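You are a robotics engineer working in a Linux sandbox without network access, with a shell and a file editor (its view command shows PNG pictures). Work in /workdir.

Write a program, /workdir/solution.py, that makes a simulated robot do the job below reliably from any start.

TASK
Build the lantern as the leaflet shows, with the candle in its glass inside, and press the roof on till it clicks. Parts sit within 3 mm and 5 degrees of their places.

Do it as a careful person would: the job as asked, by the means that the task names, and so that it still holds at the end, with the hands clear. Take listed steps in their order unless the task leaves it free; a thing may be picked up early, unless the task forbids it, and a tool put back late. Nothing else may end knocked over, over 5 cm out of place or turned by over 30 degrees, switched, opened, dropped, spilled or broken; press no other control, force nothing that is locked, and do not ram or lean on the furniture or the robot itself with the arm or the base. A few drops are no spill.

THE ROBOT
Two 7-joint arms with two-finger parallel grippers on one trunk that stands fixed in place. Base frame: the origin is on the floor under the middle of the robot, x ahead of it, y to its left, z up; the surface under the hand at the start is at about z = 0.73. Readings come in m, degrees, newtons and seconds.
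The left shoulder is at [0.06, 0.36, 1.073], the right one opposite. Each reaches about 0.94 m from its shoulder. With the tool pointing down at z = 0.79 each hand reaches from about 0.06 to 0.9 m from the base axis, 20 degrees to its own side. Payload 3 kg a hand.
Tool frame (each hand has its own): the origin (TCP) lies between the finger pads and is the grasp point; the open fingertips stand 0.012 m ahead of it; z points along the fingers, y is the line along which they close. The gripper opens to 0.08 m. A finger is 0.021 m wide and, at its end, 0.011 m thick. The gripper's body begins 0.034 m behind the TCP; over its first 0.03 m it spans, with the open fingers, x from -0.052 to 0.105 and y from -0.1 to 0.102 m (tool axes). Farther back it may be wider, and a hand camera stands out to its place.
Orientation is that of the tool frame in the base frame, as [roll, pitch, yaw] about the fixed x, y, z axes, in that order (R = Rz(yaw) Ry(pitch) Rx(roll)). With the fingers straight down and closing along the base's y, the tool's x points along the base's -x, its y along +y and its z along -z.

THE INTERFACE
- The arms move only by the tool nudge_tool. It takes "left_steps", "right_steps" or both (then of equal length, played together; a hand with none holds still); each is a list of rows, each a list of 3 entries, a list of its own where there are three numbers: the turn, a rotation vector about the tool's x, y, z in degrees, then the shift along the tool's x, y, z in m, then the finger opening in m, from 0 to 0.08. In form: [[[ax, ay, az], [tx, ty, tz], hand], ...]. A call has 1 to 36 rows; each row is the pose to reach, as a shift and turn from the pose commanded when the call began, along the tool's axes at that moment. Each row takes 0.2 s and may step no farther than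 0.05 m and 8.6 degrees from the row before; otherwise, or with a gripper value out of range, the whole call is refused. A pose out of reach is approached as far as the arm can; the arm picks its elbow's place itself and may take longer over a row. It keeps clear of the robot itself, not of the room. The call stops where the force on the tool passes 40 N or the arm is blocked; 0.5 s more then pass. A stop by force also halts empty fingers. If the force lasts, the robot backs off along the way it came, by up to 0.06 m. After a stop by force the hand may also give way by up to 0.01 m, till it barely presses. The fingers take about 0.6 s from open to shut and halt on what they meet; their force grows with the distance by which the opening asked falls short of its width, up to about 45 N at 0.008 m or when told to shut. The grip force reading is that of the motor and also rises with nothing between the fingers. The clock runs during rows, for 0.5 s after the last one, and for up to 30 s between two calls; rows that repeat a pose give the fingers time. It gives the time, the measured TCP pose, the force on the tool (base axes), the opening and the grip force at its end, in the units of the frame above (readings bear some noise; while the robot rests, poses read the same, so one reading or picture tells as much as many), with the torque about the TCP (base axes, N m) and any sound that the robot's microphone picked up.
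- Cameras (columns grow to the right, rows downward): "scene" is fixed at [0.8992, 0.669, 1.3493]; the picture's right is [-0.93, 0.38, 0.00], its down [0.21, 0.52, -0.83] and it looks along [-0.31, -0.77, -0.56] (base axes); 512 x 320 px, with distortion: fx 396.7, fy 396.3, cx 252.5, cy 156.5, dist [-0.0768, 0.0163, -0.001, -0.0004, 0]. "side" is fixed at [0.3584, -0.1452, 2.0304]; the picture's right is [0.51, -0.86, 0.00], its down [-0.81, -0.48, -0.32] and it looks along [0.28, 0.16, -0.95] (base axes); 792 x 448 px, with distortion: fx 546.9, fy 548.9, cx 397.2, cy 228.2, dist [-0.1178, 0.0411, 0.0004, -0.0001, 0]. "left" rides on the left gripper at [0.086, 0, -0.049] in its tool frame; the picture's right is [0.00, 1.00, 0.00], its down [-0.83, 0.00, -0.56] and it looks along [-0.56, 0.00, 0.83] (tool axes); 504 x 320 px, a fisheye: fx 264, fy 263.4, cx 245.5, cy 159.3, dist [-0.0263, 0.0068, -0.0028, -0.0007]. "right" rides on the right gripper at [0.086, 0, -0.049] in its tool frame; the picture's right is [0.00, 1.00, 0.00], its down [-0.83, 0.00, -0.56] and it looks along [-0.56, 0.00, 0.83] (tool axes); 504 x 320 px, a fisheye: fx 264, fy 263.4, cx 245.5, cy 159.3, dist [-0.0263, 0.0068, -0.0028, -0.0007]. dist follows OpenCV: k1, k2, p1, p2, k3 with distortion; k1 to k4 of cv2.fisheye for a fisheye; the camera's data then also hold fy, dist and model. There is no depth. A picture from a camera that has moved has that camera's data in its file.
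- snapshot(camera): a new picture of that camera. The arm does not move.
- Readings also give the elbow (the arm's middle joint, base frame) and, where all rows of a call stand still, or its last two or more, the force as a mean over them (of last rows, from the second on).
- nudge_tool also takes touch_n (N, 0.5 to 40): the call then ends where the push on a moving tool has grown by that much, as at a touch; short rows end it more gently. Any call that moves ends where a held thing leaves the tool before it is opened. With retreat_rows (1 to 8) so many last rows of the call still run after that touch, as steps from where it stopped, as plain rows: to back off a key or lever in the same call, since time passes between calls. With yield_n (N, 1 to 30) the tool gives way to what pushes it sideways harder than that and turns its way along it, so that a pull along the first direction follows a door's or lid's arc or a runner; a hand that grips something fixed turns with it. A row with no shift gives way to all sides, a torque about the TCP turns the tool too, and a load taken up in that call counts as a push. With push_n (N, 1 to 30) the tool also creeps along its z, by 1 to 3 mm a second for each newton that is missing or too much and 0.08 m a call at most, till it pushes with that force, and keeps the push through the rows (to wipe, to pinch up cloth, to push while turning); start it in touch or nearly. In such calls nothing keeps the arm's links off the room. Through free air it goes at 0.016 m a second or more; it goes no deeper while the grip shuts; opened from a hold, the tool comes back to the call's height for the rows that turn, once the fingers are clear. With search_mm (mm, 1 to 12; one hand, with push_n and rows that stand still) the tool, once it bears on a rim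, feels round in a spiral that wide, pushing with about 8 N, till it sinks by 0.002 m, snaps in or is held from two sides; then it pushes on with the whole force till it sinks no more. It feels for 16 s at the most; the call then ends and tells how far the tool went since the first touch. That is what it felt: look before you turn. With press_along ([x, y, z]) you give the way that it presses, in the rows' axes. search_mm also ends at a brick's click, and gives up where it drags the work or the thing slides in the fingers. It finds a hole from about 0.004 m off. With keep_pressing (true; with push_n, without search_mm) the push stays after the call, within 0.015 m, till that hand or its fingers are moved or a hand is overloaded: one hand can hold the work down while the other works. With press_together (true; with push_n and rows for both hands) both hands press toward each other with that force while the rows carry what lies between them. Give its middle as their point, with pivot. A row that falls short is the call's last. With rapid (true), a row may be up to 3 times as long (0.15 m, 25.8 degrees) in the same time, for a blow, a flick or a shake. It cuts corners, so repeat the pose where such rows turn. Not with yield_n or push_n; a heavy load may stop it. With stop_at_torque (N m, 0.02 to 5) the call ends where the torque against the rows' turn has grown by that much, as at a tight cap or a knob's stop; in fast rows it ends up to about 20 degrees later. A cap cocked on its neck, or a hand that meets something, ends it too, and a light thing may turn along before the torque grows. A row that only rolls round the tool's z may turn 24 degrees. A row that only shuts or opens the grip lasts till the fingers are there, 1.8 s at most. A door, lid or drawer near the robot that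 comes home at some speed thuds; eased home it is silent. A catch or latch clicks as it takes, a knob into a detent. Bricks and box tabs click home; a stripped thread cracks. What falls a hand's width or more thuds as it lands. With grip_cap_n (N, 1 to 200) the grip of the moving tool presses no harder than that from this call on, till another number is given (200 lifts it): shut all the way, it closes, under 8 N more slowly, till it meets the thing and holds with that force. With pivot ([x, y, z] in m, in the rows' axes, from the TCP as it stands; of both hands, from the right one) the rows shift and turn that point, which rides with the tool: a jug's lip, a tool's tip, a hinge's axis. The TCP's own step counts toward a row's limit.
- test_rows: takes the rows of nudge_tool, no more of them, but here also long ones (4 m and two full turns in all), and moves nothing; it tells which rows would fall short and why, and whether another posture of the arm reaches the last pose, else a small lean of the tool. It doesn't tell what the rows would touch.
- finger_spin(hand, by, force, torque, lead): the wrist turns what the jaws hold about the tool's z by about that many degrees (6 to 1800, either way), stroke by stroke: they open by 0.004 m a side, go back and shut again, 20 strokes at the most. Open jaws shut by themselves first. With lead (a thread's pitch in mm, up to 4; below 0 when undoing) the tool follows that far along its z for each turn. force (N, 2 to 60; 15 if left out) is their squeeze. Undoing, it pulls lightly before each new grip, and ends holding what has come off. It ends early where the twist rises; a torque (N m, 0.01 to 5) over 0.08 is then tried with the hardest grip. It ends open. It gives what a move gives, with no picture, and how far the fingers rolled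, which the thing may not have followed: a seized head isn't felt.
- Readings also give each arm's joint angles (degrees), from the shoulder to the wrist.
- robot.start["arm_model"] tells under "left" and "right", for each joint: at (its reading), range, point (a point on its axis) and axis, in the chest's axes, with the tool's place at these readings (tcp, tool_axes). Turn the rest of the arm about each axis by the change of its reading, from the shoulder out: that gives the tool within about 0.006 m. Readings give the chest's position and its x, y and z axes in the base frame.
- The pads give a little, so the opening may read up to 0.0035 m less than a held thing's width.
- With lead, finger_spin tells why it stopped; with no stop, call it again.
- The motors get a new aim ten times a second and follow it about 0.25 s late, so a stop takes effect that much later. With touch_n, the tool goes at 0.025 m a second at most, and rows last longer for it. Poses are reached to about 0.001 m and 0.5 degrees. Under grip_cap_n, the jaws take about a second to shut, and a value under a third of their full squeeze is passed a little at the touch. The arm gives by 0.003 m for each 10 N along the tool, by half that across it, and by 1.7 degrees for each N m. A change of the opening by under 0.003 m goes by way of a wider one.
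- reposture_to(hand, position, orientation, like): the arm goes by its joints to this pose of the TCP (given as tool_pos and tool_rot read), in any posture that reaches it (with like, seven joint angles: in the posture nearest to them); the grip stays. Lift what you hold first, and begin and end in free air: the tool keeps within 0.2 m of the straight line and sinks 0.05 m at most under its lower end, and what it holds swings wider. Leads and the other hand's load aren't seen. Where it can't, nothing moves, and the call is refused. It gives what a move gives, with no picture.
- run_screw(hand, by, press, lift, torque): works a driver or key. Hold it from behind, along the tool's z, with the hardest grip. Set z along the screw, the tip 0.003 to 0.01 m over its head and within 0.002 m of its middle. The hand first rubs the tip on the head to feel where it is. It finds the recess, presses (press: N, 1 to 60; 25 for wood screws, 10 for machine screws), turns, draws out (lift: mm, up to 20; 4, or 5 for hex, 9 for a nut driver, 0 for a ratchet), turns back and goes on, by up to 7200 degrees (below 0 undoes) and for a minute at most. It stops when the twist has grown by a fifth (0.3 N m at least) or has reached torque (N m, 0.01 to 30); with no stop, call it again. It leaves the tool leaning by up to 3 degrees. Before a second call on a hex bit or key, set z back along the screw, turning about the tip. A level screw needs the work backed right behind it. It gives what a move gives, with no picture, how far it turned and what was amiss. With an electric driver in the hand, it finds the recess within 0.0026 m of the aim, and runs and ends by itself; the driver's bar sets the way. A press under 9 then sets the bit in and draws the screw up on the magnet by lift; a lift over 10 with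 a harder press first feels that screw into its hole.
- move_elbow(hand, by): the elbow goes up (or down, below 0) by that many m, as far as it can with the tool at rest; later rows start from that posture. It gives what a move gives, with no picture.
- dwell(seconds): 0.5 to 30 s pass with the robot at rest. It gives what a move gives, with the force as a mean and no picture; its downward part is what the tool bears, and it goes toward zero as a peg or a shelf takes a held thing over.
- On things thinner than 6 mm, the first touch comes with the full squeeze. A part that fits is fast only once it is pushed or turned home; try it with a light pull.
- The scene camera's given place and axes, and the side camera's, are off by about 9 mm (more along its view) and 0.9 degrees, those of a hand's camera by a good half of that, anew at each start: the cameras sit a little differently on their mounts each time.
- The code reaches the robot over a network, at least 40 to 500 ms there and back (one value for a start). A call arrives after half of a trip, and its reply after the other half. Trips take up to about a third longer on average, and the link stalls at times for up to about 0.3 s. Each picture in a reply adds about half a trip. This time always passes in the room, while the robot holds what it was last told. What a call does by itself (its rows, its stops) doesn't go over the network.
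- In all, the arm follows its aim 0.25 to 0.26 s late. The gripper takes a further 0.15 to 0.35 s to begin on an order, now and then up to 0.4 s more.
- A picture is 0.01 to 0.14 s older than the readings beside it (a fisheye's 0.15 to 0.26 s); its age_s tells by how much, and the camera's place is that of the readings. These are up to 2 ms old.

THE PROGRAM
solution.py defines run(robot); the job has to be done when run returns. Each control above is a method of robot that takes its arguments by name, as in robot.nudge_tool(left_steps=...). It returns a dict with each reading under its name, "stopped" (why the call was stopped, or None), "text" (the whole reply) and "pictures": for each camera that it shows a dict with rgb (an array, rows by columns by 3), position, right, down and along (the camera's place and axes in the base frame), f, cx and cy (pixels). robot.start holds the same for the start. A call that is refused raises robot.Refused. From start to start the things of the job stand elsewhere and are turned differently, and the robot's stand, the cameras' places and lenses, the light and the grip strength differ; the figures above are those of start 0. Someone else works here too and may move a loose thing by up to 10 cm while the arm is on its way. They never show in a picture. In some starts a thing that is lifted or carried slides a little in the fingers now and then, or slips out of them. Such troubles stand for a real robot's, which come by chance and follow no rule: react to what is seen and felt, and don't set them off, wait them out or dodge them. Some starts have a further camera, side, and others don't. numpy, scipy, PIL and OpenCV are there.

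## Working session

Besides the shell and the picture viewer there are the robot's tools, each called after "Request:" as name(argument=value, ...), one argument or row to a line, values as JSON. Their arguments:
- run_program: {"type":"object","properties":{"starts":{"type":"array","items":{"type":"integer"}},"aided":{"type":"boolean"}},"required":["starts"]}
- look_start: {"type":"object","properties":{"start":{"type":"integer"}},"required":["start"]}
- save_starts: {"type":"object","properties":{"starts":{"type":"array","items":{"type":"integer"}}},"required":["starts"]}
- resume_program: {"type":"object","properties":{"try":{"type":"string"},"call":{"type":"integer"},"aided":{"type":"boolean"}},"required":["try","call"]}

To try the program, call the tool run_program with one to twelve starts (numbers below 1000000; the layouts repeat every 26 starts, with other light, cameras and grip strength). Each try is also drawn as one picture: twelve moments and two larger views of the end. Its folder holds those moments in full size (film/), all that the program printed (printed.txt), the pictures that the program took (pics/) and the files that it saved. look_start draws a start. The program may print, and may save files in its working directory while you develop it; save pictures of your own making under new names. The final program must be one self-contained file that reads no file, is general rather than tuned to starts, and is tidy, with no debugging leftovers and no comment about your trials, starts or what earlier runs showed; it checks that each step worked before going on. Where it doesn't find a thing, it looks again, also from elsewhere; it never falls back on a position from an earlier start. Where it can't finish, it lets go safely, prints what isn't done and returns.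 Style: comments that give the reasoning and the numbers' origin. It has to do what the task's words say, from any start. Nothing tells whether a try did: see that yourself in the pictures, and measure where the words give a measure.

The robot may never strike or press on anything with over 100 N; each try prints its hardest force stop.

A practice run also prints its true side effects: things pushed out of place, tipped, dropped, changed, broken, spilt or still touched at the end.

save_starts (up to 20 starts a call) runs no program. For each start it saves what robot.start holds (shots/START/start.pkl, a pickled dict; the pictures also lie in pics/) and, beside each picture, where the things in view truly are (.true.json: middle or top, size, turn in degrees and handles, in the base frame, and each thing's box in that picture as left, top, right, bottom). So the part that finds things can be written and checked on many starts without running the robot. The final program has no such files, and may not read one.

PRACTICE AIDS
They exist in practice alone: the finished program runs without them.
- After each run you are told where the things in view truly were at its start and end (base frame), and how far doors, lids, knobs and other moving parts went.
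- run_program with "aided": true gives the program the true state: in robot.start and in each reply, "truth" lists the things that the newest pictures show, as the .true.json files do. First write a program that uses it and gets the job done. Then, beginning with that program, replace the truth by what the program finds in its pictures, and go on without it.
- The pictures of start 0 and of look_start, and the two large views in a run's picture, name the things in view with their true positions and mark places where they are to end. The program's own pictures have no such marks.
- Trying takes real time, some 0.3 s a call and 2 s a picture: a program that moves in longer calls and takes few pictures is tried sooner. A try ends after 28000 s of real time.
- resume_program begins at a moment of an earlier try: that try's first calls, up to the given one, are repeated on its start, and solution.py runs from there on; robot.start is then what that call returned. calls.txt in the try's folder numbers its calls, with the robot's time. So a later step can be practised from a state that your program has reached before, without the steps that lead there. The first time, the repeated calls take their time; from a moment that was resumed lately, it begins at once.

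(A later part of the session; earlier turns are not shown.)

```bash
cd /workdir; cat src/a_head.py src/b_see.py src/b_find.py
```

```text
import collections
import itertools
import math

import cv2
import numpy as np
from scipy.ndimage import gaussian_filter1d, map_coordinates
from scipy.spatial import ConvexHull, cKDTree
from scipy.spatial.distance import cdist
from scipy.spatial.transform import Rotation

UP = np.array([0.0, 0.0, 1.0])
MAT_Z = 0.739
SHOULDER = {"left": np.array([0.06, 0.36, 1.073]), "right": np.array([0.06, -0.36, 1.073])}
SIDE = {"left": 1.0, "right": -1.0}


def turn(axis, degrees):
    return Rotation.from_euler(axis, degrees, degrees=True).as_matrix()


def unit(v):
    return v / (np.linalg.norm(v, axis=-1, keepdims=True) + 1e-12)


def wrap(degrees, period=360.0):
    return (degrees + period / 2) % period - period / 2


class Pose:
    def __init__(self, p=(0.0, 0.0, 0.0), R=None):
        self.p = np.array(p, float)
        self.R = np.eye(3) if R is None else R

    def __matmul__(self, other):
        return Pose(self.p + self.R @ other.p, self.R @ other.R)

    def inverse(self):
        return Pose(-self.R.T @ self.p, self.R.T)

    def apply(self, points):
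        return np.asarray(points) @ self.R.T + self.p

    def local(self, points):
        return (np.asarray(points) - self.p) @ self.R

    def raised(self, dz):
        return Pose(self.p + dz * UP, self.R)

    def at_height(self, z):
        return self.raised(z - self.p[2])

    @property
    def yaw(self):
        return math.degrees(math.atan2(self.R[1, 0] - self.R[0, 1], self.R[0, 0] + self.R[1, 1]))

    @property
    def tilt(self):
        return math.degrees(math.acos(np.clip(self.R[2, 2], -1, 1)))


def hand_axes(yaw, lean=0.0):
    return turn("z", yaw) @ turn("y", -lean) @ np.diag([-1.0, 1.0, -1.0])


def hand_yaw(R):
    return np.degrees(np.arctan2(-R[..., 0, 1], R[..., 1, 1]))
MOUNT = Pose([0.086, 0.0, -0.049], turn("y", -34.2) @ turn("z", 90))


def block(xs, ys, zs):
    return np.array(list(itertools.product(xs, ys, zs)), float)


def circle(radius, z, n=40):
    a = np.arange(n) * 2 * math.pi / n
    return np.column_stack([radius * np.cos(a), radius * np.sin(a), np.full(n, z)])


def turned(*profile):
    return np.vstack([circle(r, z) for r, z in profile])


def squared(*profile):
    return np.vstack([block((-h, h), (-h, h), (z,)) for h, z in profile])


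POSTS = [np.vstack([block((0.0321 * i, 0.046 * i), (0.0321 * j, 0.046 * j), (0.011, 0.098)),
                    block((0.0321 * i, 0.0452 * i), (0.0321 * j, 0.0452 * j), (0.102,))]) for i in (-1, 1) for j in (-1, 1)]
PLATE = np.vstack([block((-a, a), (-b, b), (0.0036, 0.011)) for a, b in ((0.052, 0.0507), (0.0507, 0.052))])
SHAPES = {
    "frame": [("dark", piece) for piece in [PLATE] + POSTS],
    "glass": [("amber", turned((0.0215, 0.0013), (0.0219, 0.0403)))],
    "candle": [("red", turned((0.0171, 0.0205), (0.0171, 0.0515), (0.0162, 0.0525)))],
    "red": [("red", block((-0.0355, 0.0355), (-0.0015, 0.0015), (0.0, 0.089)))],
    "green": [("green", block((-0.0355, 0.0355), (-0.0015, 0.0015), (0.0, 0.089)))],
    "roof": [("dark", squared((0.0499, 0.0), (0.0519, 0.0067), (0.0519, 0.0093), (0.042, 0.012))),
             ("dark", squared((0.042, 0.012), (0.012, 0.038))),
             ("brass", turned((0.01, 0.0453), (0.01, 0.058), (0.006, 0.062)))],
    "rack": [("wood", block((-0.046, 0.046), (-0.099, 0.099), (0.0, 0.017)))],
}
FOOT = turned((0.0171, 0.0), (0.0171, 0.0102))
RIM = (0.0193, 0.0219, 0.0403)
CLASSES = ("mat", "dark", "red", "green", "brass", "amber", "rim")
CONTRAST = {"dark": 0.12, "rim": 0.12, "red": 0.15, "green": 0.08, "amber": 0.06, "brass": 0.15}


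def hand_outline(tool, opening):
    pieces = [np.vstack([block((-0.0105, 0.0105), (s * (opening / 2 + a), s * (opening / 2 + b)), (z,)) for a, b, z in piece])
              for s in (-1, 1) for piece in ([(0.0, 0.015, 0.011), (0.0, 0.017, -0.01)],
                                             [(0.0, 0.017, -0.008), (0.012, 0.045, -0.034)])]
    return [tool.apply(piece) for piece in pieces + [block((-0.032, 0.032), (-0.102, 0.102), (-0.034, -0.1))]]


class View:
    def __init__(self, eye, picture, tool, hands):
        self.eye, self.lens, self.tool, self.hands = eye, picture, tool, hands
        rgb = picture["rgb"].astype(np.float32)
        if eye.cast is None:
            eye.cast = self.mat_colour(rgb)
        rgb /= eye.cast
        r, g, b = rgb.transpose(2, 0, 1)
        grey = (abs(r - g) < 0.04 * g) & (abs(b - g) < 0.04 * g)
        r, g, b = rgb.transpose(2, 0, 1) / (np.percentile(g[grey], 70) if grey.mean() > 0.05 else 170.0)
        amber = (r - b) / (r + b + 0.1)
        red = (r - g) / (r + g + 0.1)
        self.linear = [r ** 2.2, g ** 2.2, b ** 2.2]
        self.channels = {"dark": -np.minimum(g, 1.3) ** 2.2, "rim": -np.minimum(g, 1.2), "red": red, "green": -red,
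                         "amber": np.minimum(amber, 0.2), "brass": amber}
        plain = (abs(red) < 0.04) & (abs(amber) < 0.045)
        line = cv2.morphologyEx(np.minimum(g, 1.0), cv2.MORPH_BLACKHAT, np.ones((7, 7)))
        self.classes = np.dstack([plain & (g > 0.6), (abs(red) < 0.08) & (abs(amber) < 0.1) & (g < 0.56), red > 0.25,
                                  red < -0.08, (amber > 0.27) & (red < 0.2), (amber > 0.045) & (amber < 0.25) & (g > 0.55),
                                  cv2.dilate(line, np.ones((3, 3))) > 0.1, g >= 0])

    def mat_colour(self, rgb):
        u, v, seen = self.pixels(block(np.arange(0.62, 0.88, 0.01), np.arange(-0.3, 0.3, 0.01), (MAT_Z,)) - self.pose.p)
        c = rgb[v[seen].astype(int), u[seen].astype(int)]
        c = c[c[:, 1] > 0.75 * np.percentile(c[:, 1], 80)]
        warm = c[:, 0] / c[:, 2]
        c = np.median(c[warm < 1.1 * np.percentile(warm, 20)], 0)
        return c / c[1]

    @property
    def pose(self):
        return self.tool @ self.eye.mount

    def pixels(self, rays):
        x, y, z = np.moveaxis(rays @ self.pose.R, -1, 0)
        r = np.hypot(x, y) + 1e-12
        angle = np.arctan2(r, z)
        scale = angle / r * np.polyval([*self.lens["dist"][::-1], 1.0], angle ** 2)
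        u, v = self.lens["cx"] + self.lens["f"] * scale * x, self.lens["cy"] + self.lens["fy"] * scale * y
        rows, columns = self.lens["rgb"].shape[:2]
        return u, v, (angle < 1.0) & (u > 1) & (u < columns - 2) & (v > 1) & (v < rows - 2)


def outline(vertices, eye):
    rays = vertices - eye
    ahead = unit(unit(rays).mean(0))
    a = unit(np.cross(ahead, [0.31, 0.57, 0.76]))
    flat = rays @ np.column_stack([a, np.cross(ahead, a)]) / np.maximum(rays @ ahead, 1e-4)[:, None]
    loop = vertices[cv2.convexHull(flat.astype(np.float32), returnPoints=False)[:, 0]]
    normals = unit(np.cross(loop - eye, np.roll(loop, -1, 0) - eye))
    return loop, normals * -np.sign(normals @ ahead)[:, None]


def covers(vertices, eye, rays, margin):
    return (rays @ outline(vertices, eye)[1].T).max(-1) < margin


def contour(name, pose, view, others):
    eye, pixel = view.pose.p, 1 / view.lens["f"]
    pieces = [(colour, pose.apply(vertices)) for colour, vertices in SHAPES[name]]
    if name == "candle" and pose.tilt > 45:
        pieces.append(("green", pose.apply(FOOT)))
    curves = [(colour, vertices, 1.0) for colour, vertices in pieces]
    if name == "glass" and pose.local(eye)[2] > RIM[2] + 0.01:
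        curves += [("rim", pose.apply(circle(r, RIM[2])), sign) for r, sign in ((RIM[0], -1.0), (RIM[1], 1.0))]
    for colour, vertices, sign in curves:
        loop, normals = outline(vertices, eye)
        ends = np.roll(loop, -1, 0)
        run = np.r_[0, np.cumsum(np.linalg.norm(unit(ends - eye) - unit(loop - eye), axis=1))]
        at = np.arange(0.5 * pixel, run[-1], 3 * pixel)
        k = np.searchsorted(run, at) - 1
        t = (at - run[k]) / (run[k + 1] - run[k])
        near, far = np.linalg.norm(loop[k] - eye, axis=1), np.linalg.norm(ends[k] - eye, axis=1)
        t = t * near / (t * near + (1 - t) * far)
        points, normals = loop[k] + t[:, None] * (ends[k] - loop[k]), sign * normals[k]
        rays, distance = unit(points - eye), np.linalg.norm(points - eye, axis=1)
        keep = view.pixels(rays)[2]
        if name in ("red", "green") and pose.tilt < 20:
            keep &= points[:, 2] > MAT_Z + 0.021
        for other, body in pieces:
            if body is not vertices and colour != "rim" and (other == colour or colour == "dark"):
                keep &= ~covers(body, eye, rays + 2 * pixel * normals, 0.0) & ~covers(body, eye, rays, -0.3 * pixel)
        for other, body in others + [("dark", piece) for piece in view.hands]:
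            hides = (distance > np.linalg.norm(body.mean(0) - eye)) | (other == colour) | (colour in ("dark", "rim"))
            keep &= ~(hides & covers(body, eye, rays, 2.5 * pixel))
        yield colour, points[keep], normals[keep]


def across(image, view, points, normals, offsets):
    rays = unit(points - view.pose.p)[:, None] + offsets[..., None] / view.lens["f"] * normals[:, None]
    u, v, _ = view.pixels(rays)
    return map_coordinates(image, [v, u], order=1, mode="nearest")


def edges(name, pose, view, others, window):
    s = np.arange(-window - 1, window + 1.25, 0.5)
    found = []
    for colour, points, normals in contour(name, pose, view, others):
        values = across(view.channels[colour], view, points, normals, s)
        steps = (values[:, :-4] - values[:, 4:]) / CONTRAST[colour]
        a, b, c = steps[:, :-2], steps[:, 1:-1], steps[:, 2:]
        merit = ((b >= a) & (b > c)) * np.sqrt(np.maximum(b, 0)) * np.exp(-0.5 * (s[3:-3] / window) ** 2)
        i, k = np.arange(len(steps)), merit.argmax(1)
        a, b, c = a[i, k], b[i, k], c[i, k]
        offset = s[k + 3] + 0.25 * np.clip((a - c) / np.minimum(a - 2 * b + c, -1e-9), -1, 1)
        if colour in ("red", "green"):
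            strip = np.stack([across(plane, view, points, normals, offset[:, None] + np.linspace(-2, 3, 11))
                              for plane in view.linear], -1)
            strip -= strip[:, :1]
            outside = (strip * strip[:, -1:]).sum(-1) / ((strip[:, -1:] ** 2).sum(-1) + 1e-9)
            offset += np.clip(3.25 - 0.5 * np.clip(outside, 0, 1).sum(1), -1.0, 1.5)
        scale = view.lens["f"] / np.linalg.norm(points - view.pose.p, axis=1)
        found.append((points, normals * scale[:, None], steps, offset, np.clip(b, 0, 1) * (merit[i, k] > 0)))
    return [np.concatenate(column) for column in zip(*found)]


def lever(points, normals, axes):
    return np.hstack([normals @ axes.R, np.cross(points - axes.p, normals) @ axes.R])


def moved(pose, axes, twist):
    return axes @ Pose(twist[:3], Rotation.from_rotvec(twist[3:]).as_matrix()) @ axes.inverse() @ pose


def fit(name, start, views, others, spread, axes=None, eyes=()):
    axes = axes or start
    sigma = np.r_[np.array(spread[:3]) / 1000, np.radians(spread[3:]), [0.004, 0.004, 0.008, 0.008, 0.008, 0.008] * len(eyes)]
    mounts, x = [eye.mount for eye in eyes], np.zeros(len(sigma))
    if not eyes:
        points, normals, steps, _, _ = map(np.concatenate, zip(*(edges(name, start, v, others, 24) for v in views)))
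        if len(points) < 12:
            return start, 0.0
        J, steps = lever(points, normals, axes), np.pad(np.tanh(np.maximum(steps, 0)), ((0, 0), (1, 1)))
        random = np.random.default_rng(0)
        pool = random.normal(size=(600, 6)) * 1.3
        for blur, scatter in ((4.0, 0.3), (2.0, 0.12), (1.0, 0.05), (0.5, 0.0)):
            table = gaussian_filter1d(steps, blur, axis=1)
            k = np.clip(np.rint(2 * (pool * sigma) @ J.T).astype(int) + 49, 0, 98)
            score = table[np.arange(len(J)), k].mean(1) - 0.002 * (pool ** 2).sum(1)
            best = pool[np.argsort(-score)[:20]]
            pool = np.vstack([best, np.repeat(best, 20, 0) + scatter * random.normal(size=(400, 6))])
        x = best[0] * sigma
    for window in (14, 10, 7, 5, 3, 2, 2) if eyes else (3, 2, 2):
        pose, rows, offsets, weights = moved(start, axes, x[:6]), [], [], []
        for view in views:
            points, normals, _, offset, weight = edges(name, pose, view, others, window)
            rows.append(np.hstack([lever(points, normals, axes)]
                                  + [-lever(points, normals, view.pose) * (view.eye is eye) for eye in eyes]))
            offsets.append(offset)
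            weights.append(weight)
        J, offset, weight = np.concatenate(rows), np.concatenate(offsets), np.concatenate(weights)
        step = np.zeros(len(x))
        for _ in range(6):
            w = 0.3 * weight / (1 + ((offset - J @ step) / (0.25 * window)) ** 2)
            step = np.linalg.solve(J.T @ (J * w[:, None]) + np.diag(sigma ** -2), J.T @ (w * offset) - x / sigma ** 2)
        x += step
        for i, eye in enumerate(eyes):
            eye.mount = mounts[i] @ moved(Pose(), Pose(), x[6 + 6 * i:12 + 6 * i])
    return moved(start, axes, x[:6]), float(np.sum(weight * (abs(offset - J @ step) < 1.0)) / (len(J) + 5))
CELL, LAYER = 0.003, 0.006
XS, YS, ZS = np.arange(0.46, 1.0, CELL), np.arange(-0.56, 0.5, CELL), MAT_Z + LAYER * np.arange(17)
SHEET = block((-0.03, -0.015, 0.0, 0.015, 0.03), (0.0,), (0.024, 0.042, 0.06, 0.078, 0.084))
MARGIN = np.vstack([block((-0.044, 0.044), (0.0,), (0.042, 0.06, 0.078)), block((-0.03, 0.0, 0.03), (0.0,), (0.098,))])
PROBES = {
    "frame": [("dark", 0.4, block((-0.04, 0.0, 0.04), (-0.04, 0.0, 0.04), (0.012,))),
              ("dark", 0.6, block((-0.039, 0.039), (-0.039, 0.039), (0.06, 0.078, 0.096))),
              ("dark", -0.5, squared((0.07, 0.012))), ("dark", -0.3, block((-0.07, 0.07), (0.0,), (0.012,)))],
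    "roof": [("dark", 0.6, np.vstack([squared((0.043, 0.012), (0.025, 0.024)), circle(0.043, 0.012, 4)])),
             ("brass", 0.4, circle(0.003, 0.054, 4)), ("dark", -0.4, circle(0.068, 0.006, 4))],
    "candle": [("red", 1.0, np.vstack([circle(0.011, z, 6) for z in (0.03, 0.048)])), ("red", -1.0, circle(0.03, 0.042, 8)),
               ("green", 0.3, circle(0.011, 0.006, 6))],
    "glass": [("amber", 0.4, circle(0.008, 0.024, 6)), ("rim", 0.6, circle(0.0206, 0.0403, 20)),
              ("rim", -0.3, circle(0.032, 0.0403, 20))],
    "red": [("red", 1.0, SHEET), ("red", -0.4, MARGIN)],
    "green": [("green", 1.0, SHEET), ("green", -0.4, MARGIN)],
}


def colour_volume(views):
    sums = np.zeros((len(ZS), len(XS), len(YS), len(CLASSES) + 1), np.float32)
    cells = np.dstack([*np.meshgrid(XS, YS, indexing="ij"), np.zeros(sums.shape[1:3])])
    for view in views:
        for layer, z in zip(sums, ZS):
            u, v, seen = view.pixels(cells + z * UP - view.pose.p)
            layer[seen] += view.classes[np.rint(v[seen]).astype(int), np.rint(u[seen]).astype(int)]
    return dict(zip(CLASSES, np.moveaxis(sums[..., :-1] / (sums[..., -1:] + 0.5), -1, 0).copy()))


def upright(name):
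    yaws = {"frame": range(-45, 45, 15), "roof": range(-45, 45, 15), "glass": [0], "candle": [0]}.get(name, range(-90, 90, 10))
    return [Pose(R=turn("z", yaw)) for yaw in yaws]


def fallen(name):
    corners = np.vstack([vertices for _, vertices in SHAPES[name]] + [[0.0, 0.0, 0.0]])
    level = [turn("z", yaw) @ turn("x", 90) for yaw in range(0, 360, 15)]
    return [Pose(-R @ corners.mean(0) * [1, 1, 0] - (corners @ R[2]).min() * UP, R)
            for R in level + list(Rotation.random(400, 0).as_matrix())]


def candidates(name, volume, allowed, postures, count, per_place=1):
    scores = np.zeros((len(postures), *allowed.shape), np.float32)
    for score, posture in zip(scores, postures):
        for colour, weight, points in PROBES[name]:
            for i, j, k in np.rint(posture.apply(points) / (CELL, CELL, LAYER)).astype(int):
                score += weight / len(points) * np.roll(volume[colour][np.clip(k, 0, len(ZS) - 1)], (-i, -j), (0, 1))
    scores *= allowed
    for _ in range(count):
        _, i, j = np.unravel_index(scores.argmax(), scores.shape)
        i, j = max(i - 5, 0), max(j - 5, 0)
        place = scores[:, i:i + 11, j:j + 11]
        for k in np.argsort(-place.max((1, 2)))[:per_place]:
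            di, dj = np.unravel_index(place[k].argmax(), place[k].shape)
            yield Pose([XS[i + di], YS[j + dj], MAT_Z]) @ postures[k]
        place[:] = 0


def mat_cells(volume):
    plain = cv2.morphologyEx((volume["mat"][0] > 0.45).astype(np.uint8), cv2.MORPH_OPEN, np.ones((3, 3)))
    _, labels, stats, _ = cv2.connectedComponentsWithStats(plain)
    cells = np.argwhere(labels == 1 + stats[1:, cv2.CC_STAT_AREA].argmax())[:, ::-1].astype(np.int32)
    return cv2.fillConvexPoly(np.zeros_like(plain), cv2.convexHull(cells), 1)
```

```bash
cd /workdir; cat src/c_arm.py src/d_plan.py
```

```text
class Setback(Exception):
    """A step did not go as planned; the table is looked over again before the next attempt."""


class Arm:
    def __init__(self, robot, side):
        self.robot, self.side = robot, side
        self.mount, self.cast, self.load, self.heard = MOUNT, None, None, False
        self.read(robot.start)
        self.aim = self.pose
        self.opening = min(self.width, 0.08)

    def read(self, reply):
        self.pose = Pose(reply[self.side + "_tool_pos"],
                         Rotation.from_euler("xyz", reply[self.side + "_tool_rot"], degrees=True).as_matrix())
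        self.joints = reply[self.side + "_joint angles"]
        self.width = float(reply[self.side + "_grip_width"])

    def command(self, control, **arguments):
        try:
            reply = control(**arguments)
        except self.robot.Refused as reason:
            raise Setback("a move of the %s arm was refused (%s)" % (self.side, reason)) from None
        self.read(reply)
        return reply

    def rows(self, way, step, rest):
        poses, last = [], self.aim
        for goal in way:
            yaw0, yaw1 = (wrap(hand_yaw(q.R) + 60 * SIDE[self.side]) - 60 * SIDE[self.side] for q in (last, goal))
            a, b = turn("z", -yaw0) @ last.R, turn("z", -yaw1) @ goal.R
            swing = Rotation.from_matrix(b @ a.T).as_rotvec()
            angle = math.hypot(yaw1 - yaw0, np.degrees(np.linalg.norm(swing)))
            n = max(1, math.ceil(np.linalg.norm(goal.p - last.p) / step), math.ceil(angle / 7.8))
            for t in np.arange(1, n + 1) / n:
                R = turn("z", yaw0 + t * (yaw1 - yaw0)) @ Rotation.from_rotvec(t * swing).as_matrix() @ a
                poses.append(Pose(last.p + t * (goal.p - last.p), R))
            last = goal
        return poses + [last] * rest

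    def encode(self, poses):
        steps = [self.aim.inverse() @ q for q in poses]
        return [[Rotation.from_matrix(s.R).as_rotvec(degrees=True).tolist(), s.p.tolist(), float(self.opening)]
                for s in steps]

    def go(self, *way, opening=None, step=0.045, rest=0, **options):
        if opening is not None:
            self.opening = opening
        poses = self.rows(way or [self.aim], step, rest)
        for i in range(0, len(poses), 36):
            part, first = poses[i:i + 36], self.aim
            reply = self.command(self.robot.nudge_tool, **{self.side + "_steps": self.encode(part)}, **options)
            self.aim = part[-1]
            self.heard |= "snap" in reply["text"] or "click" in reply["text"]
            if reply["stopped"] or "out of reach" in reply["text"]:
                self.aim = self.pose
                if "on the row's line" in reply["text"]:
                    line = unit(part[-1].p - first.p)
                    self.aim = Pose(first.p + line * (line @ (self.pose.p - first.p)), part[-1].R)
            if "left the tool" in reply["text"]:
                self.load = None
                raise Setback("the part has slipped from the %s hand" % self.side)
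            if reply["stopped"]:
                if "touch_n" in options:
                    return True
                raise Setback("the %s arm ran into something" % self.side)
            if np.linalg.norm(self.aim.p - part[-1].p) > 0.005:
                raise Setback("the %s arm fell short" % self.side)
            if self.aim is not part[-1]:
                break
        return False

    def can_reach(self, *way):
        reply = self.robot.test_rows(**{self.side + "_steps": self.encode(self.rows(way, 0.15, 0)[::3] + [way[-1]])})
        return "short" not in reply["text"]

    def settle(self, goal, within=0.0005):
        for _ in range(6):
            miss = goal.p - self.pose.p
            twist = Rotation.from_matrix(goal.R @ self.pose.R.T).as_rotvec()
            if np.linalg.norm(miss * [1, 1, 0.5]) < within and np.linalg.norm(twist) < 0.008:
                break
            gain = 0.7 if np.linalg.norm(miss) < 0.004 else 1.0
            self.go(Pose(self.aim.p + gain * miss, Rotation.from_rotvec(gain * twist).as_matrix() @ self.aim.R), rest=1)

    def unwind(self):
        self.command(self.robot.move_elbow, hand=self.side, by=0.3)
        swing, pitch, twist, elbow, _, wrist, roll = self.joints
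        like = [swing + twist, pitch * math.cos(math.radians(twist)), 0.0, elbow, 0.0, wrist, roll]
        self.command(self.robot.reposture_to, hand=self.side, position=self.aim.p.tolist(), like=like,
                     orientation=Rotation.from_matrix(self.aim.R).as_euler("xyz", degrees=True).tolist())
        self.aim = self.pose

    def look(self, beside=None):
        self.go(rest=2)
        hands = hand_outline(self.pose, self.width)[:-1] + (hand_outline(beside.pose, beside.width) if beside else [])
        return View(self, self.robot.snapshot(camera=self.side)["pictures"][self.side], self.pose, hands)
Kind = collections.namedtuple("Kind", "symmetries grips other_grips width opening squeeze radius drop entry")
Plan = collections.namedtuple("Plan", "score side pick grip target")


def grasp(height, lean=0, yaw=0):
    return Pose(height * UP, hand_axes(yaw, lean))


def spins(step):
    return [Pose(R=turn("z", yaw)) for yaw in range(0, 360, step)]


def leaning(*heights):
    return [grasp(height, lean) for height in heights for lean in range(-90, 91, 5)]


PINCHES = [grasp(height, lean) for height in (0.071, 0.079) for lean in range(-30, 31, 5)]
KNOB_GRIPS = [grasp(0.053 + 0.003 * (abs(lean) > 10), lean, yaw) for lean in range(-55, 56, 5) for yaw in range(0, 90, 5)]
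PANE = Kind(spins(180) + [Pose(0.089 * UP, turn(axis, 180)) for axis in "xy"], PINCHES, PINCHES,
            width=0.003, opening=0.03, squeeze=200, radius=0.036, drop=0.0, entry=0.107)
KINDS = {
    "glass": Kind(spins(5), [grasp(0.038)], leaning(0.028, 0.038) + [grasp(0.014, lean) for lean in (-140, 140)],
                  width=0.043, opening=0.058, squeeze=25, radius=0.022, drop=0.019, entry=0.036),
    "candle": Kind(spins(5), [grasp(0.047)], leaning(0.037, 0.047),
                   width=0.034, opening=0.048, squeeze=200, radius=0.017, drop=0.005, entry=0.065),
    "red": PANE,
    "green": PANE,
    "roof": Kind(spins(90), KNOB_GRIPS, KNOB_GRIPS,
                 width=0.02, opening=0.04, squeeze=200, radius=0.066, drop=0.0, entry=0.107),
    "frame": Kind(spins(90), [grasp(0.094)], [], width=0.014, opening=0.034, squeeze=200, radius=0.055, drop=0.0, entry=0.0),
}
ROUND = ("glass", "candle")
STAND_OFF = 0.05
NO_PLAN = Plan(-np.inf, None, None, None, None)


def skin(name):
    points = []
    for _, vertices in SHAPES[name]:
        for a, b in {(a, b) for face in ConvexHull(vertices).simplices for a in face for b in face if a < b}:
            points.append(np.linspace(vertices[a], vertices[b], 2 + int(np.linalg.norm(vertices[a] - vertices[b]) / 0.006)))
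    return np.unique(np.round(np.vstack(points), 3), axis=0)


SKINS = {name: skin(name) for name in SHAPES}
SKINS["candle"] = np.vstack([SKINS["candle"], circle(0.017, 0.0, 12), [[0.0, 0.0, 0.061]]])
SKINS["rack"] = np.vstack([SKINS["rack"], block(np.linspace(-0.046, 0.046, 14), np.linspace(-0.099, 0.099, 29), (0.017,))])


def hand_spheres(opening):
    spheres = [(0.0, 0.058, -0.073, 0.051), (0.0, -0.057, -0.081, 0.051)]
    spheres += [(0.0, y, -0.065, 0.032) for y in np.linspace(-0.072, 0.072, 7)]
    spheres += [(x, y, -0.04, 0.008) for x in (-0.026, 0.026) for y in np.linspace(-0.096, 0.096, 17)]
    spheres += [(x, y, -0.044, 0.012) for x in (-0.008, 0.008) for y in (-0.092, 0.092)]
    spheres += [(-0.046, y, -0.051, 0.0085) for y in (-0.014, -0.005, 0.005, 0.014)] + [(-0.036, 0.0, -0.068, 0.022)]
    spheres += [(0.094, 0.0, -0.073, 0.026), (0.055, 0.0, -0.09, 0.023)]
    spheres += [(0.0, 0.0, -0.12, 0.055), (0.0, 0.0, -0.17, 0.07), (0.0, 0.0, -0.22, 0.07), (0.0, 0.0, -0.27, 0.07)]
    for i, j in itertools.product((-1, 1), repeat=2):
        spheres += [(x * i, (opening / 2 + y) * j, z, r)
                    for x, y, z, r in ((0.005, 0.0055, 0.0055, 0.0065), (0.004, 0.007, -0.005, 0.008), (0.0, 0.014, -0.02, 0.011))]
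    return np.unique(spheres, axis=0)


def hands_apart(a, b):
    spheres = hand_spheres(0.08)
    return (cdist(a.apply(spheres[:, :3]), b.apply(spheres[:, :3])) - spheres[:, 3] - spheres[:, 3:]).min()


def reach_margin(side, p, R):
    d = p - 0.207 * R[..., :, 2] - SHOULDER[side]
    along = np.sum(d * R[..., :, 2], -1)
    across = np.sqrt(np.maximum(np.sum(d * d, -1) - along ** 2, 0))
    wrist = wrap(hand_yaw(R) - np.degrees(np.arctan2(d[..., 1], d[..., 0])) + 45 * SIDE[side])
    return np.minimum(0.7194 - np.hypot(across - 0.088, along), 0.001 * (154 - abs(wrist)))


def pair(name, grips, part, target, picks, puts):
    total = picks.max(2) + 0.5 * puts.max(2) - 600 * np.array([grip.p[2] for grip in grips])
    s, g = np.unravel_index(total.argmax(), total.shape)
    if not np.isfinite(total[s, g]):
        return NO_PLAN
    first, second = (KINDS[name].symmetries[scores[s, g].argmax()] @ grips[g] for scores in (picks, puts))
    return Plan(picks[s, g].max(), list(SIDE)[s], part @ first, second, target)


def best_of(*plans):
    return max(plans, key=lambda plan: plan.score)


class Room:
    def __init__(self, things, rear, blocked):
        rise = np.linspace(0.0, 0.27, 15)[:, None]
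        leaflet = np.dstack(np.broadcast_arrays(rear + 0.035 + 0.45 * rise, YS[::7], MAT_Z + rise)).reshape(-1, 3)
        self.tree = cKDTree(np.vstack([thing.pose.apply(SKINS[thing.name]) for thing in things] + [leaflet]))
        self.blocked = blocked

    def distance(self, points):
        return self.tree.query(points, distance_upper_bound=0.09)[0]

    def rate(self, name, part, grips, opening=None):
        likes = [part @ symmetry for symmetry in KINDS[name].symmetries]
        axes = np.array([like.R for like in likes])
        R = axes @ np.array([grip.R for grip in grips])[:, None]
        p = np.einsum("sij,gj->gsi", axes, [grip.p for grip in grips]) + [like.p for like in likes]
        reach = np.array([np.minimum(reach_margin(side, p, R), reach_margin(side, p + 0.11 * UP, R)) for side in SIDE])
        slant = np.degrees(np.arccos(np.clip(-R[..., 2, 2], -1, 1)))
        near = (reach.max(0) > 0.004) & (slant < 63)
        spheres = hand_spheres(opening or KINDS[name].opening)
        if part.tilt > 6:
            spheres = np.vstack([spheres, spheres - [0.0, 0.0, STAND_OFF, 0.0]])
        centres = p[near][:, None] + spheres[:, :3] @ R[near].transpose(0, 2, 1)
        floor = MAT_Z - np.where(spheres[:, 2] > -0.03, 0.005, 0.002)
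        clear = np.full(near.shape, -1.0)
        clear[near] = (np.minimum(self.distance(centres), centres[..., 2] - floor) - spheres[:, 3]).min(1)
        score = np.interp(clear, (0.0, 0.004, 0.012), (-8, 4, 12)) + 100 * np.minimum(reach, 0.03) - 0.01 * abs(hand_yaw(R)) - 0.1 * slant
        for tool in self.blocked:
            score -= 12 * ((np.linalg.norm(p - tool.p, axis=-1) < 0.02) & (np.linalg.norm(R - tool.R, axis=(-2, -1)) < 0.6))
        return np.where((reach > 0.004) & (clear > 0), score, -np.inf)

    def access(self, name, part):
        return self.rate(name, part, KINDS[name].other_grips).max()

    def direct(self, name, part, seat):
        kind = KINDS[name]
        target = seat.raised(kind.drop)
        puts = self.rate(name, target, kind.grips, kind.width + 0.008)
        return pair(name, kind.grips, part, target, self.rate(name, part, kind.grips), puts)

    def detour(self, name, part, rests, worth):
        grips = KINDS[name].other_grips
        picks = self.rate(name, part, grips)
        best, tried = NO_PLAN, 0
        for rest in sorted(rests, key=lambda rest: np.linalg.norm(rest.p - part.p)):
            cost = 6 + 5 * np.linalg.norm(rest.p - part.p)
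            if picks.max() + 3 - cost <= best.score or tried == 40:
                break
            if not any(np.isfinite(scores).any() and reach_margin(side, rest.p + 0.15 * UP, hand_axes(0)) > -0.1
                       for side, scores in zip(SIDE, picks)):
                continue
            onward = worth(rest)
            if min(picks.max(), onward) + 1.5 + 0.1 * onward - cost > best.score + 0.5:
                puts, tried = self.rate(name, rest, grips), tried + 1
                plan = pair(name, grips, part, rest, picks, np.where(puts > 0, puts, -np.inf))
                score = min(plan.score, onward, puts.max()) + 0.1 * (puts.max() + onward) - cost
                best = best_of(best, plan._replace(score=score))
        return best
```

```bash
cd /workdir; sed -n 1,250p src/e_job.py
```

```text
STEPS = [("glass", Pose([0.0, 0.0, 0.012])), ("candle", Pose([0.0, 0.0, 0.0175])),
         ("red", Pose([0.039, 0.0, 0.0115], turn("z", 90))), ("red", Pose([-0.039, 0.0, 0.0115], turn("z", 90))),
         ("green", Pose([0.0, -0.039, 0.0115])), ("green", Pose([0.0, 0.039, 0.0115])),
         ("roof", Pose([0.0, 0.0, 0.095]))]
LABELS = {"frame": "frame", "glass": "glass", "candle": "candle", "red": "red pane", "green": "green pane", "roof": "roof"}
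POST_TOP = 0.102
OVERVIEW = [(0.56, 0.42), (0.68, 0.29), (0.66, 0.05), (0.56, 0.12)]
SURE, LIKELY = 0.55, 0.28


class Thing:
    def __init__(self, name, pose):
        self.name, self.pose = name, pose

    def plumb(self):
        if self.pose.tilt > 6:
            return self.pose
        grip = KINDS[self.name].grips[0].p
        return Pose(self.pose.apply(grip) - grip, turn("z", self.pose.yaw))

    def middle(self):
        return Pose(self.pose.apply(SKINS[self.name].mean(0)))


def aimed_at(point, distance, R):
    return Pose(point - R @ (MOUNT.p + distance * MOUNT.R[:, 2]), R)


def way_up(tool):
    y = tool.R[:, 1]
    return unit(UP - y * y[2])


class Job:
    def __init__(self, robot):
        self.arms = {side: Arm(robot, side) for side in SIDE}
        self.frame = self.mat = self.rear = None
        self.calibrated, self.shifted = False, np.zeros(3)
        self.built, self.loose, self.fixtures, self.blocked = [], [], [], []

    def lantern(self):
        return [Thing("frame", self.frame)] + [Thing(name, self.frame @ seat) for name, seat in self.built]

    def things(self, but=None):
        if self.frame is None:
            return []
        return self.lantern() + self.fixtures + [thing for thing in self.loose if thing is not but]

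    def fit(self, thing, views, spread, axes=None, also=()):
        others = [other for other in self.things(thing) + list(also)
                  if other.name != "rack" and not other.name == thing.name == "frame"]
        bodies = [(colour, other.pose.apply(vertices)) for other in others for colour, vertices in SHAPES[other.name]]
        return fit(thing.name, thing.pose, views, bodies, spread, axes)

    def room(self, things):
        return Room(things, self.rear, self.blocked)

    # Moving about

    def travel(self, arm, goal, hang=0.0, step=0.04, opening=None):
        if arm.load is None and abs(arm.joints[2]) > 55:
            arm.go(arm.aim.at_height(max(arm.aim.p[2], 1.0)))
            arm.unwind()
        spheres = hand_spheres(0.08)
        hang = max([hang] + [(spheres[:, 3] - spheres[:, :3] @ q.R[2]).max() for q in (arm.aim, goal)])
        tops = [thing.pose.apply(SKINS[thing.name])[:, 2].max() for thing in self.things()]
        level = max(tops + [MAT_Z + POST_TOP]) + 0.02 + hang
        way = arm.rows([arm.aim.at_height(max(level, arm.aim.p[2])), goal.at_height(max(level, goal.p[2]))], step, 0)
        for pose in way:
            inward = 0.004 * unit((SHOULDER[arm.side] - pose.p) * [1, 1, 0])
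            while pose.p[2] > level - 0.001 and reach_margin(arm.side, pose.p, pose.R) < 0.004 < reach_margin(arm.side, pose.p + 50 * inward, pose.R):
                pose.p = pose.p + inward
        arm.go(*way, goal, opening=opening)

    def park(self, arm):
        rest = Pose([0.5, 0.42 * SIDE[arm.side], 1.0], hand_axes(0))
        if np.linalg.norm(arm.aim.p - rest.p) > 0.01:
            self.travel(arm, rest)
            if arm.load is None and abs(arm.joints[2]) > 18:
                arm.unwind()

    def other(self, arm):
        return self.arms["left" if arm.side == "right" else "right"]

    def take(self, side):
        self.park(self.other(self.arms[side]))
        return self.arms[side]

    # Finding things

    def overview(self, attempt):
        views = []
        for side in SIDE:
            arm = self.take(side)
            for x, y in OVERVIEW:
                camera = np.array([x - 0.02 * (attempt % 3), (y + 0.03 * (attempt % 2)) * SIDE[side], 1.08])
                self.travel(arm, aimed_at(camera, 0.0, hand_axes(-15 * (attempt % 3) * SIDE[side], -10)), opening=0.08)
                views.append(arm.look())
        return views

    def circle_round(self, side, point, yaws):
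        arm, views = self.take(side), []
        for yaw in np.array(yaws) * SIDE[side]:
            for lean in (0, 10, -10, 20, -20):
                pose = aimed_at(point, 0.22, hand_axes(yaw, lean))
                if reach_margin(side, pose.p, pose.R) > 0.008 and pose.p[2] > MAT_Z + POST_TOP + 0.03:
                    self.travel(arm, pose)
                    views.append(arm.look())
                    break
        return views

    def calibrate(self, views):
        for side in reversed(SIDE):
            views += self.circle_round(side, self.frame.p + 0.045 * UP, (45, 0, -50, -100))
        self.frame, quality = fit("frame", self.frame, views, [], (8, 8, 0.1, 0.01, 0.01, 5), eyes=list(self.arms.values()))
        if quality < 0.75:
            for arm in self.arms.values():
                arm.mount = MOUNT
            raise Setback("the pictures of the frame do not agree")
        self.calibrated = True

    def find_frame(self, views, volume):
        for start in candidates("frame", volume, XS[:, None] + 0 * YS < self.rear, upright("frame"), 4):
            if not self.calibrated:
                self.frame = start
                return self.calibrate(views)
            start.R = turn("z", self.frame.yaw + wrap(start.yaw - self.frame.yaw, 90))
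            self.frame, last = start, self.frame
            self.frame, quality = self.fit(Thing("frame", start), views, (4, 4, 0.1, 0.01, 0.01, 4))
            if quality > SURE:
                return
            self.frame = last
        raise Setback("the frame is not to be seen")

    def unclaimed(self, name, frame_gap):
        allowed = XS[:, None] + 0 * YS < self.rear + 0.02
        for other in self.things():
            gap = frame_gap if other.name == "frame" else 0.02 * (other.name == name)
            allowed &= np.hypot(XS[:, None] - other.pose.p[0], YS - other.pose.p[1]) >= gap
        return allowed

    def is_new(self, thing):
        return not any(other.name == thing.name and np.linalg.norm(other.middle().p - thing.middle().p) < 0.008
                       for other in self.things())

    def polish(self, thing, views):
        thing.pose, quality = self.fit(thing, views, (3, 3, 3, 6, 6, 4), thing.middle())
        if thing.pose.tilt < 6 and abs(thing.pose.p[2] - MAT_Z) < 0.004:
            thing.pose = thing.plumb().at_height(MAT_Z)
            thing.pose, quality = self.fit(thing, views, (2, 2, 0.1, 2 if KINDS[thing.name] is PANE else 0.01, 0.01, 2))
        return quality * self.is_new(thing)

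    def find_upright(self, name, views, volume):
        for start in candidates(name, volume, self.unclaimed(name, 0.07), upright(name), 8):
            thing = Thing(name, start)
            thing.pose, quality = self.fit(thing, views, (4, 4, 4, 6, 6, 6))
            if quality > LIKELY and self.polish(thing, views) > SURE:
                self.loose.append(thing)
                return True
        return False

    def find_fallen(self, name, seats, views, volume):
        starts = [self.frame @ seat.raised(dz) for seat in seats for dz in (0.0, 0.012)]
        starts += candidates(name, volume, self.unclaimed(name, 0.0), upright(name), 3)
        starts += candidates(name, volume, self.unclaimed(name, 0.0), fallen(name), 4, per_place=5)
        found = []
        for start in starts:
            thing = Thing(name, start)
            for spread in (6, 6, 8, 12, 12, 12), (4, 4, 4, 8, 8, 8):
                thing.pose, quality = self.fit(thing, views, spread, thing.middle())
            found.append((quality * self.is_new(thing), thing))
        found.sort(key=lambda option: -option[0])
        views = views + self.close_ups(found[0][1].middle().p)
        likely = [thing for _, thing in found[:3]]
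        if name in ROUND:
            likely += [Thing(name, thing.pose @ Pose(2 * SKINS[name].mean(0), turn("x", 180))) for thing in likely]
        quality, thing = max(((self.polish(thing, views), thing) for thing in likely), key=lambda option: option[0])
        if quality > 0.75 * SURE:
            self.loose.append(thing)

    def close_ups(self, point):
        return self.circle_round("left" if point[1] > 0 else "right", point, (50, 0, -60, -120))

    def survey(self, attempt):
        self.loose = []
        views = self.overview(attempt)
        volume = colour_volume(views)
        self.mat = mat_cells(volume)
        self.rear = XS[self.mat.sum(1) > 30].max()
        self.find_frame(views, volume)
        volume = colour_volume(views)
        to_do = STEPS[len(self.built):]
        unseen = [name for name, _ in to_do if not self.find_upright(name, views, volume)]
        panes = [thing.pose for thing in self.loose if KINDS[thing.name] is PANE]
        if len(panes) == 4 and not self.fixtures:
            self.fixtures = [Thing("rack", Pose(np.mean([pane.p for pane in panes], 0), turn("z", wrap(panes[0].yaw, 180))))]
        for name in unseen:
            self.find_fallen(name, [seat for part, seat in to_do[:1] if part == name], views, volume)

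    def check_frame(self, views, also=()):
        pose, quality = self.fit(Thing("frame", self.frame), views, (3, 3, 0.1, 0.01, 0.01, 2), also=also)
        if quality < SURE:
            raise Setback("the frame is no longer where it was")
        self.frame = pose

    def look_both(self, arm):
        free, target = self.other(arm), self.frame.p + 0.11 * UP
        for distance, yaw in itertools.product((0.36, 0.4, 0.44, 0.5), (45, 58, 32)):
            pose, nearer = (aimed_at(target, d, hand_axes(-yaw * SIDE[free.side], 20)) for d in (distance, distance - 0.03))
            if hands_apart(pose, arm.aim) > 0.11 and free.can_reach(pose, nearer):
                self.travel(free, pose, opening=0.08)
                break
        views = [free.look(beside=arm)]
        self.park(free)
        return views + [arm.look()]

    # Handling

    def holds(self, arm, name):
        return max(KINDS[name].width - 0.005, 0.001) < arm.width < KINDS[name].width + 0.004

    def grip(self, arm, name, pick, away=UP):
        above = Pose(0.026 * away) @ pick
        arm.go(Pose(STAND_OFF * away) @ pick, above, step=0.02, touch_n=8)
        arm.settle(above)
        if not arm.go(Pose(arm.aim.p + pick.p - above.p, arm.aim.R), step=0.006, rest=1, touch_n=6):
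            arm.settle(pick)
        elif np.linalg.norm(arm.pose.p - pick.p) > 0.003:
            self.blocked.append(pick)
            raise Setback("the hand met something on its way to the " + LABELS[name])
        slack = arm.pose.local(pick.p) * [1, 0, 1]
        arm.go(opening=0.0, grip_cap_n=KINDS[name].squeeze, rest=3)
        if not self.holds(arm, name):
            raise Setback("the fingers did not close on the " + LABELS[name])
        return slack

    def fetch(self, thing, plan):
        arm, planned, kind = self.take(plan.side), thing.plumb(), KINDS[thing.name]
        away, aside, spread = way_up(plan.pick), 0.0, (3, 3, 0.1, 0.01, 0.01, 3)
        if planned.tilt > 6:
            away, spread = -plan.pick.R[:, 2], (2, 2, 0.5, 0.5, 0.5, 2)
        elif kind is PANE:
            aside, spread = 0.03 * plan.pick.R[:, 1], (0.3, 3, 0.1, 1, 0.01, 0.3)
        self.travel(arm, Pose(STAND_OFF * away + aside) @ plan.pick, opening=kind.opening)
        pose, quality = self.fit(thing, [arm.look()], spread, thing.middle() if planned.tilt > 6 else None)
        if quality < LIKELY or np.linalg.norm(pose.p - thing.pose.p) > 0.004:
            raise Setback("the %s is no longer where it was" % LABELS[thing.name])
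        thing.pose = pose
        pick = thing.plumb() @ planned.inverse() @ plan.pick
        slack = self.grip(arm, thing.name, pick, away)
```

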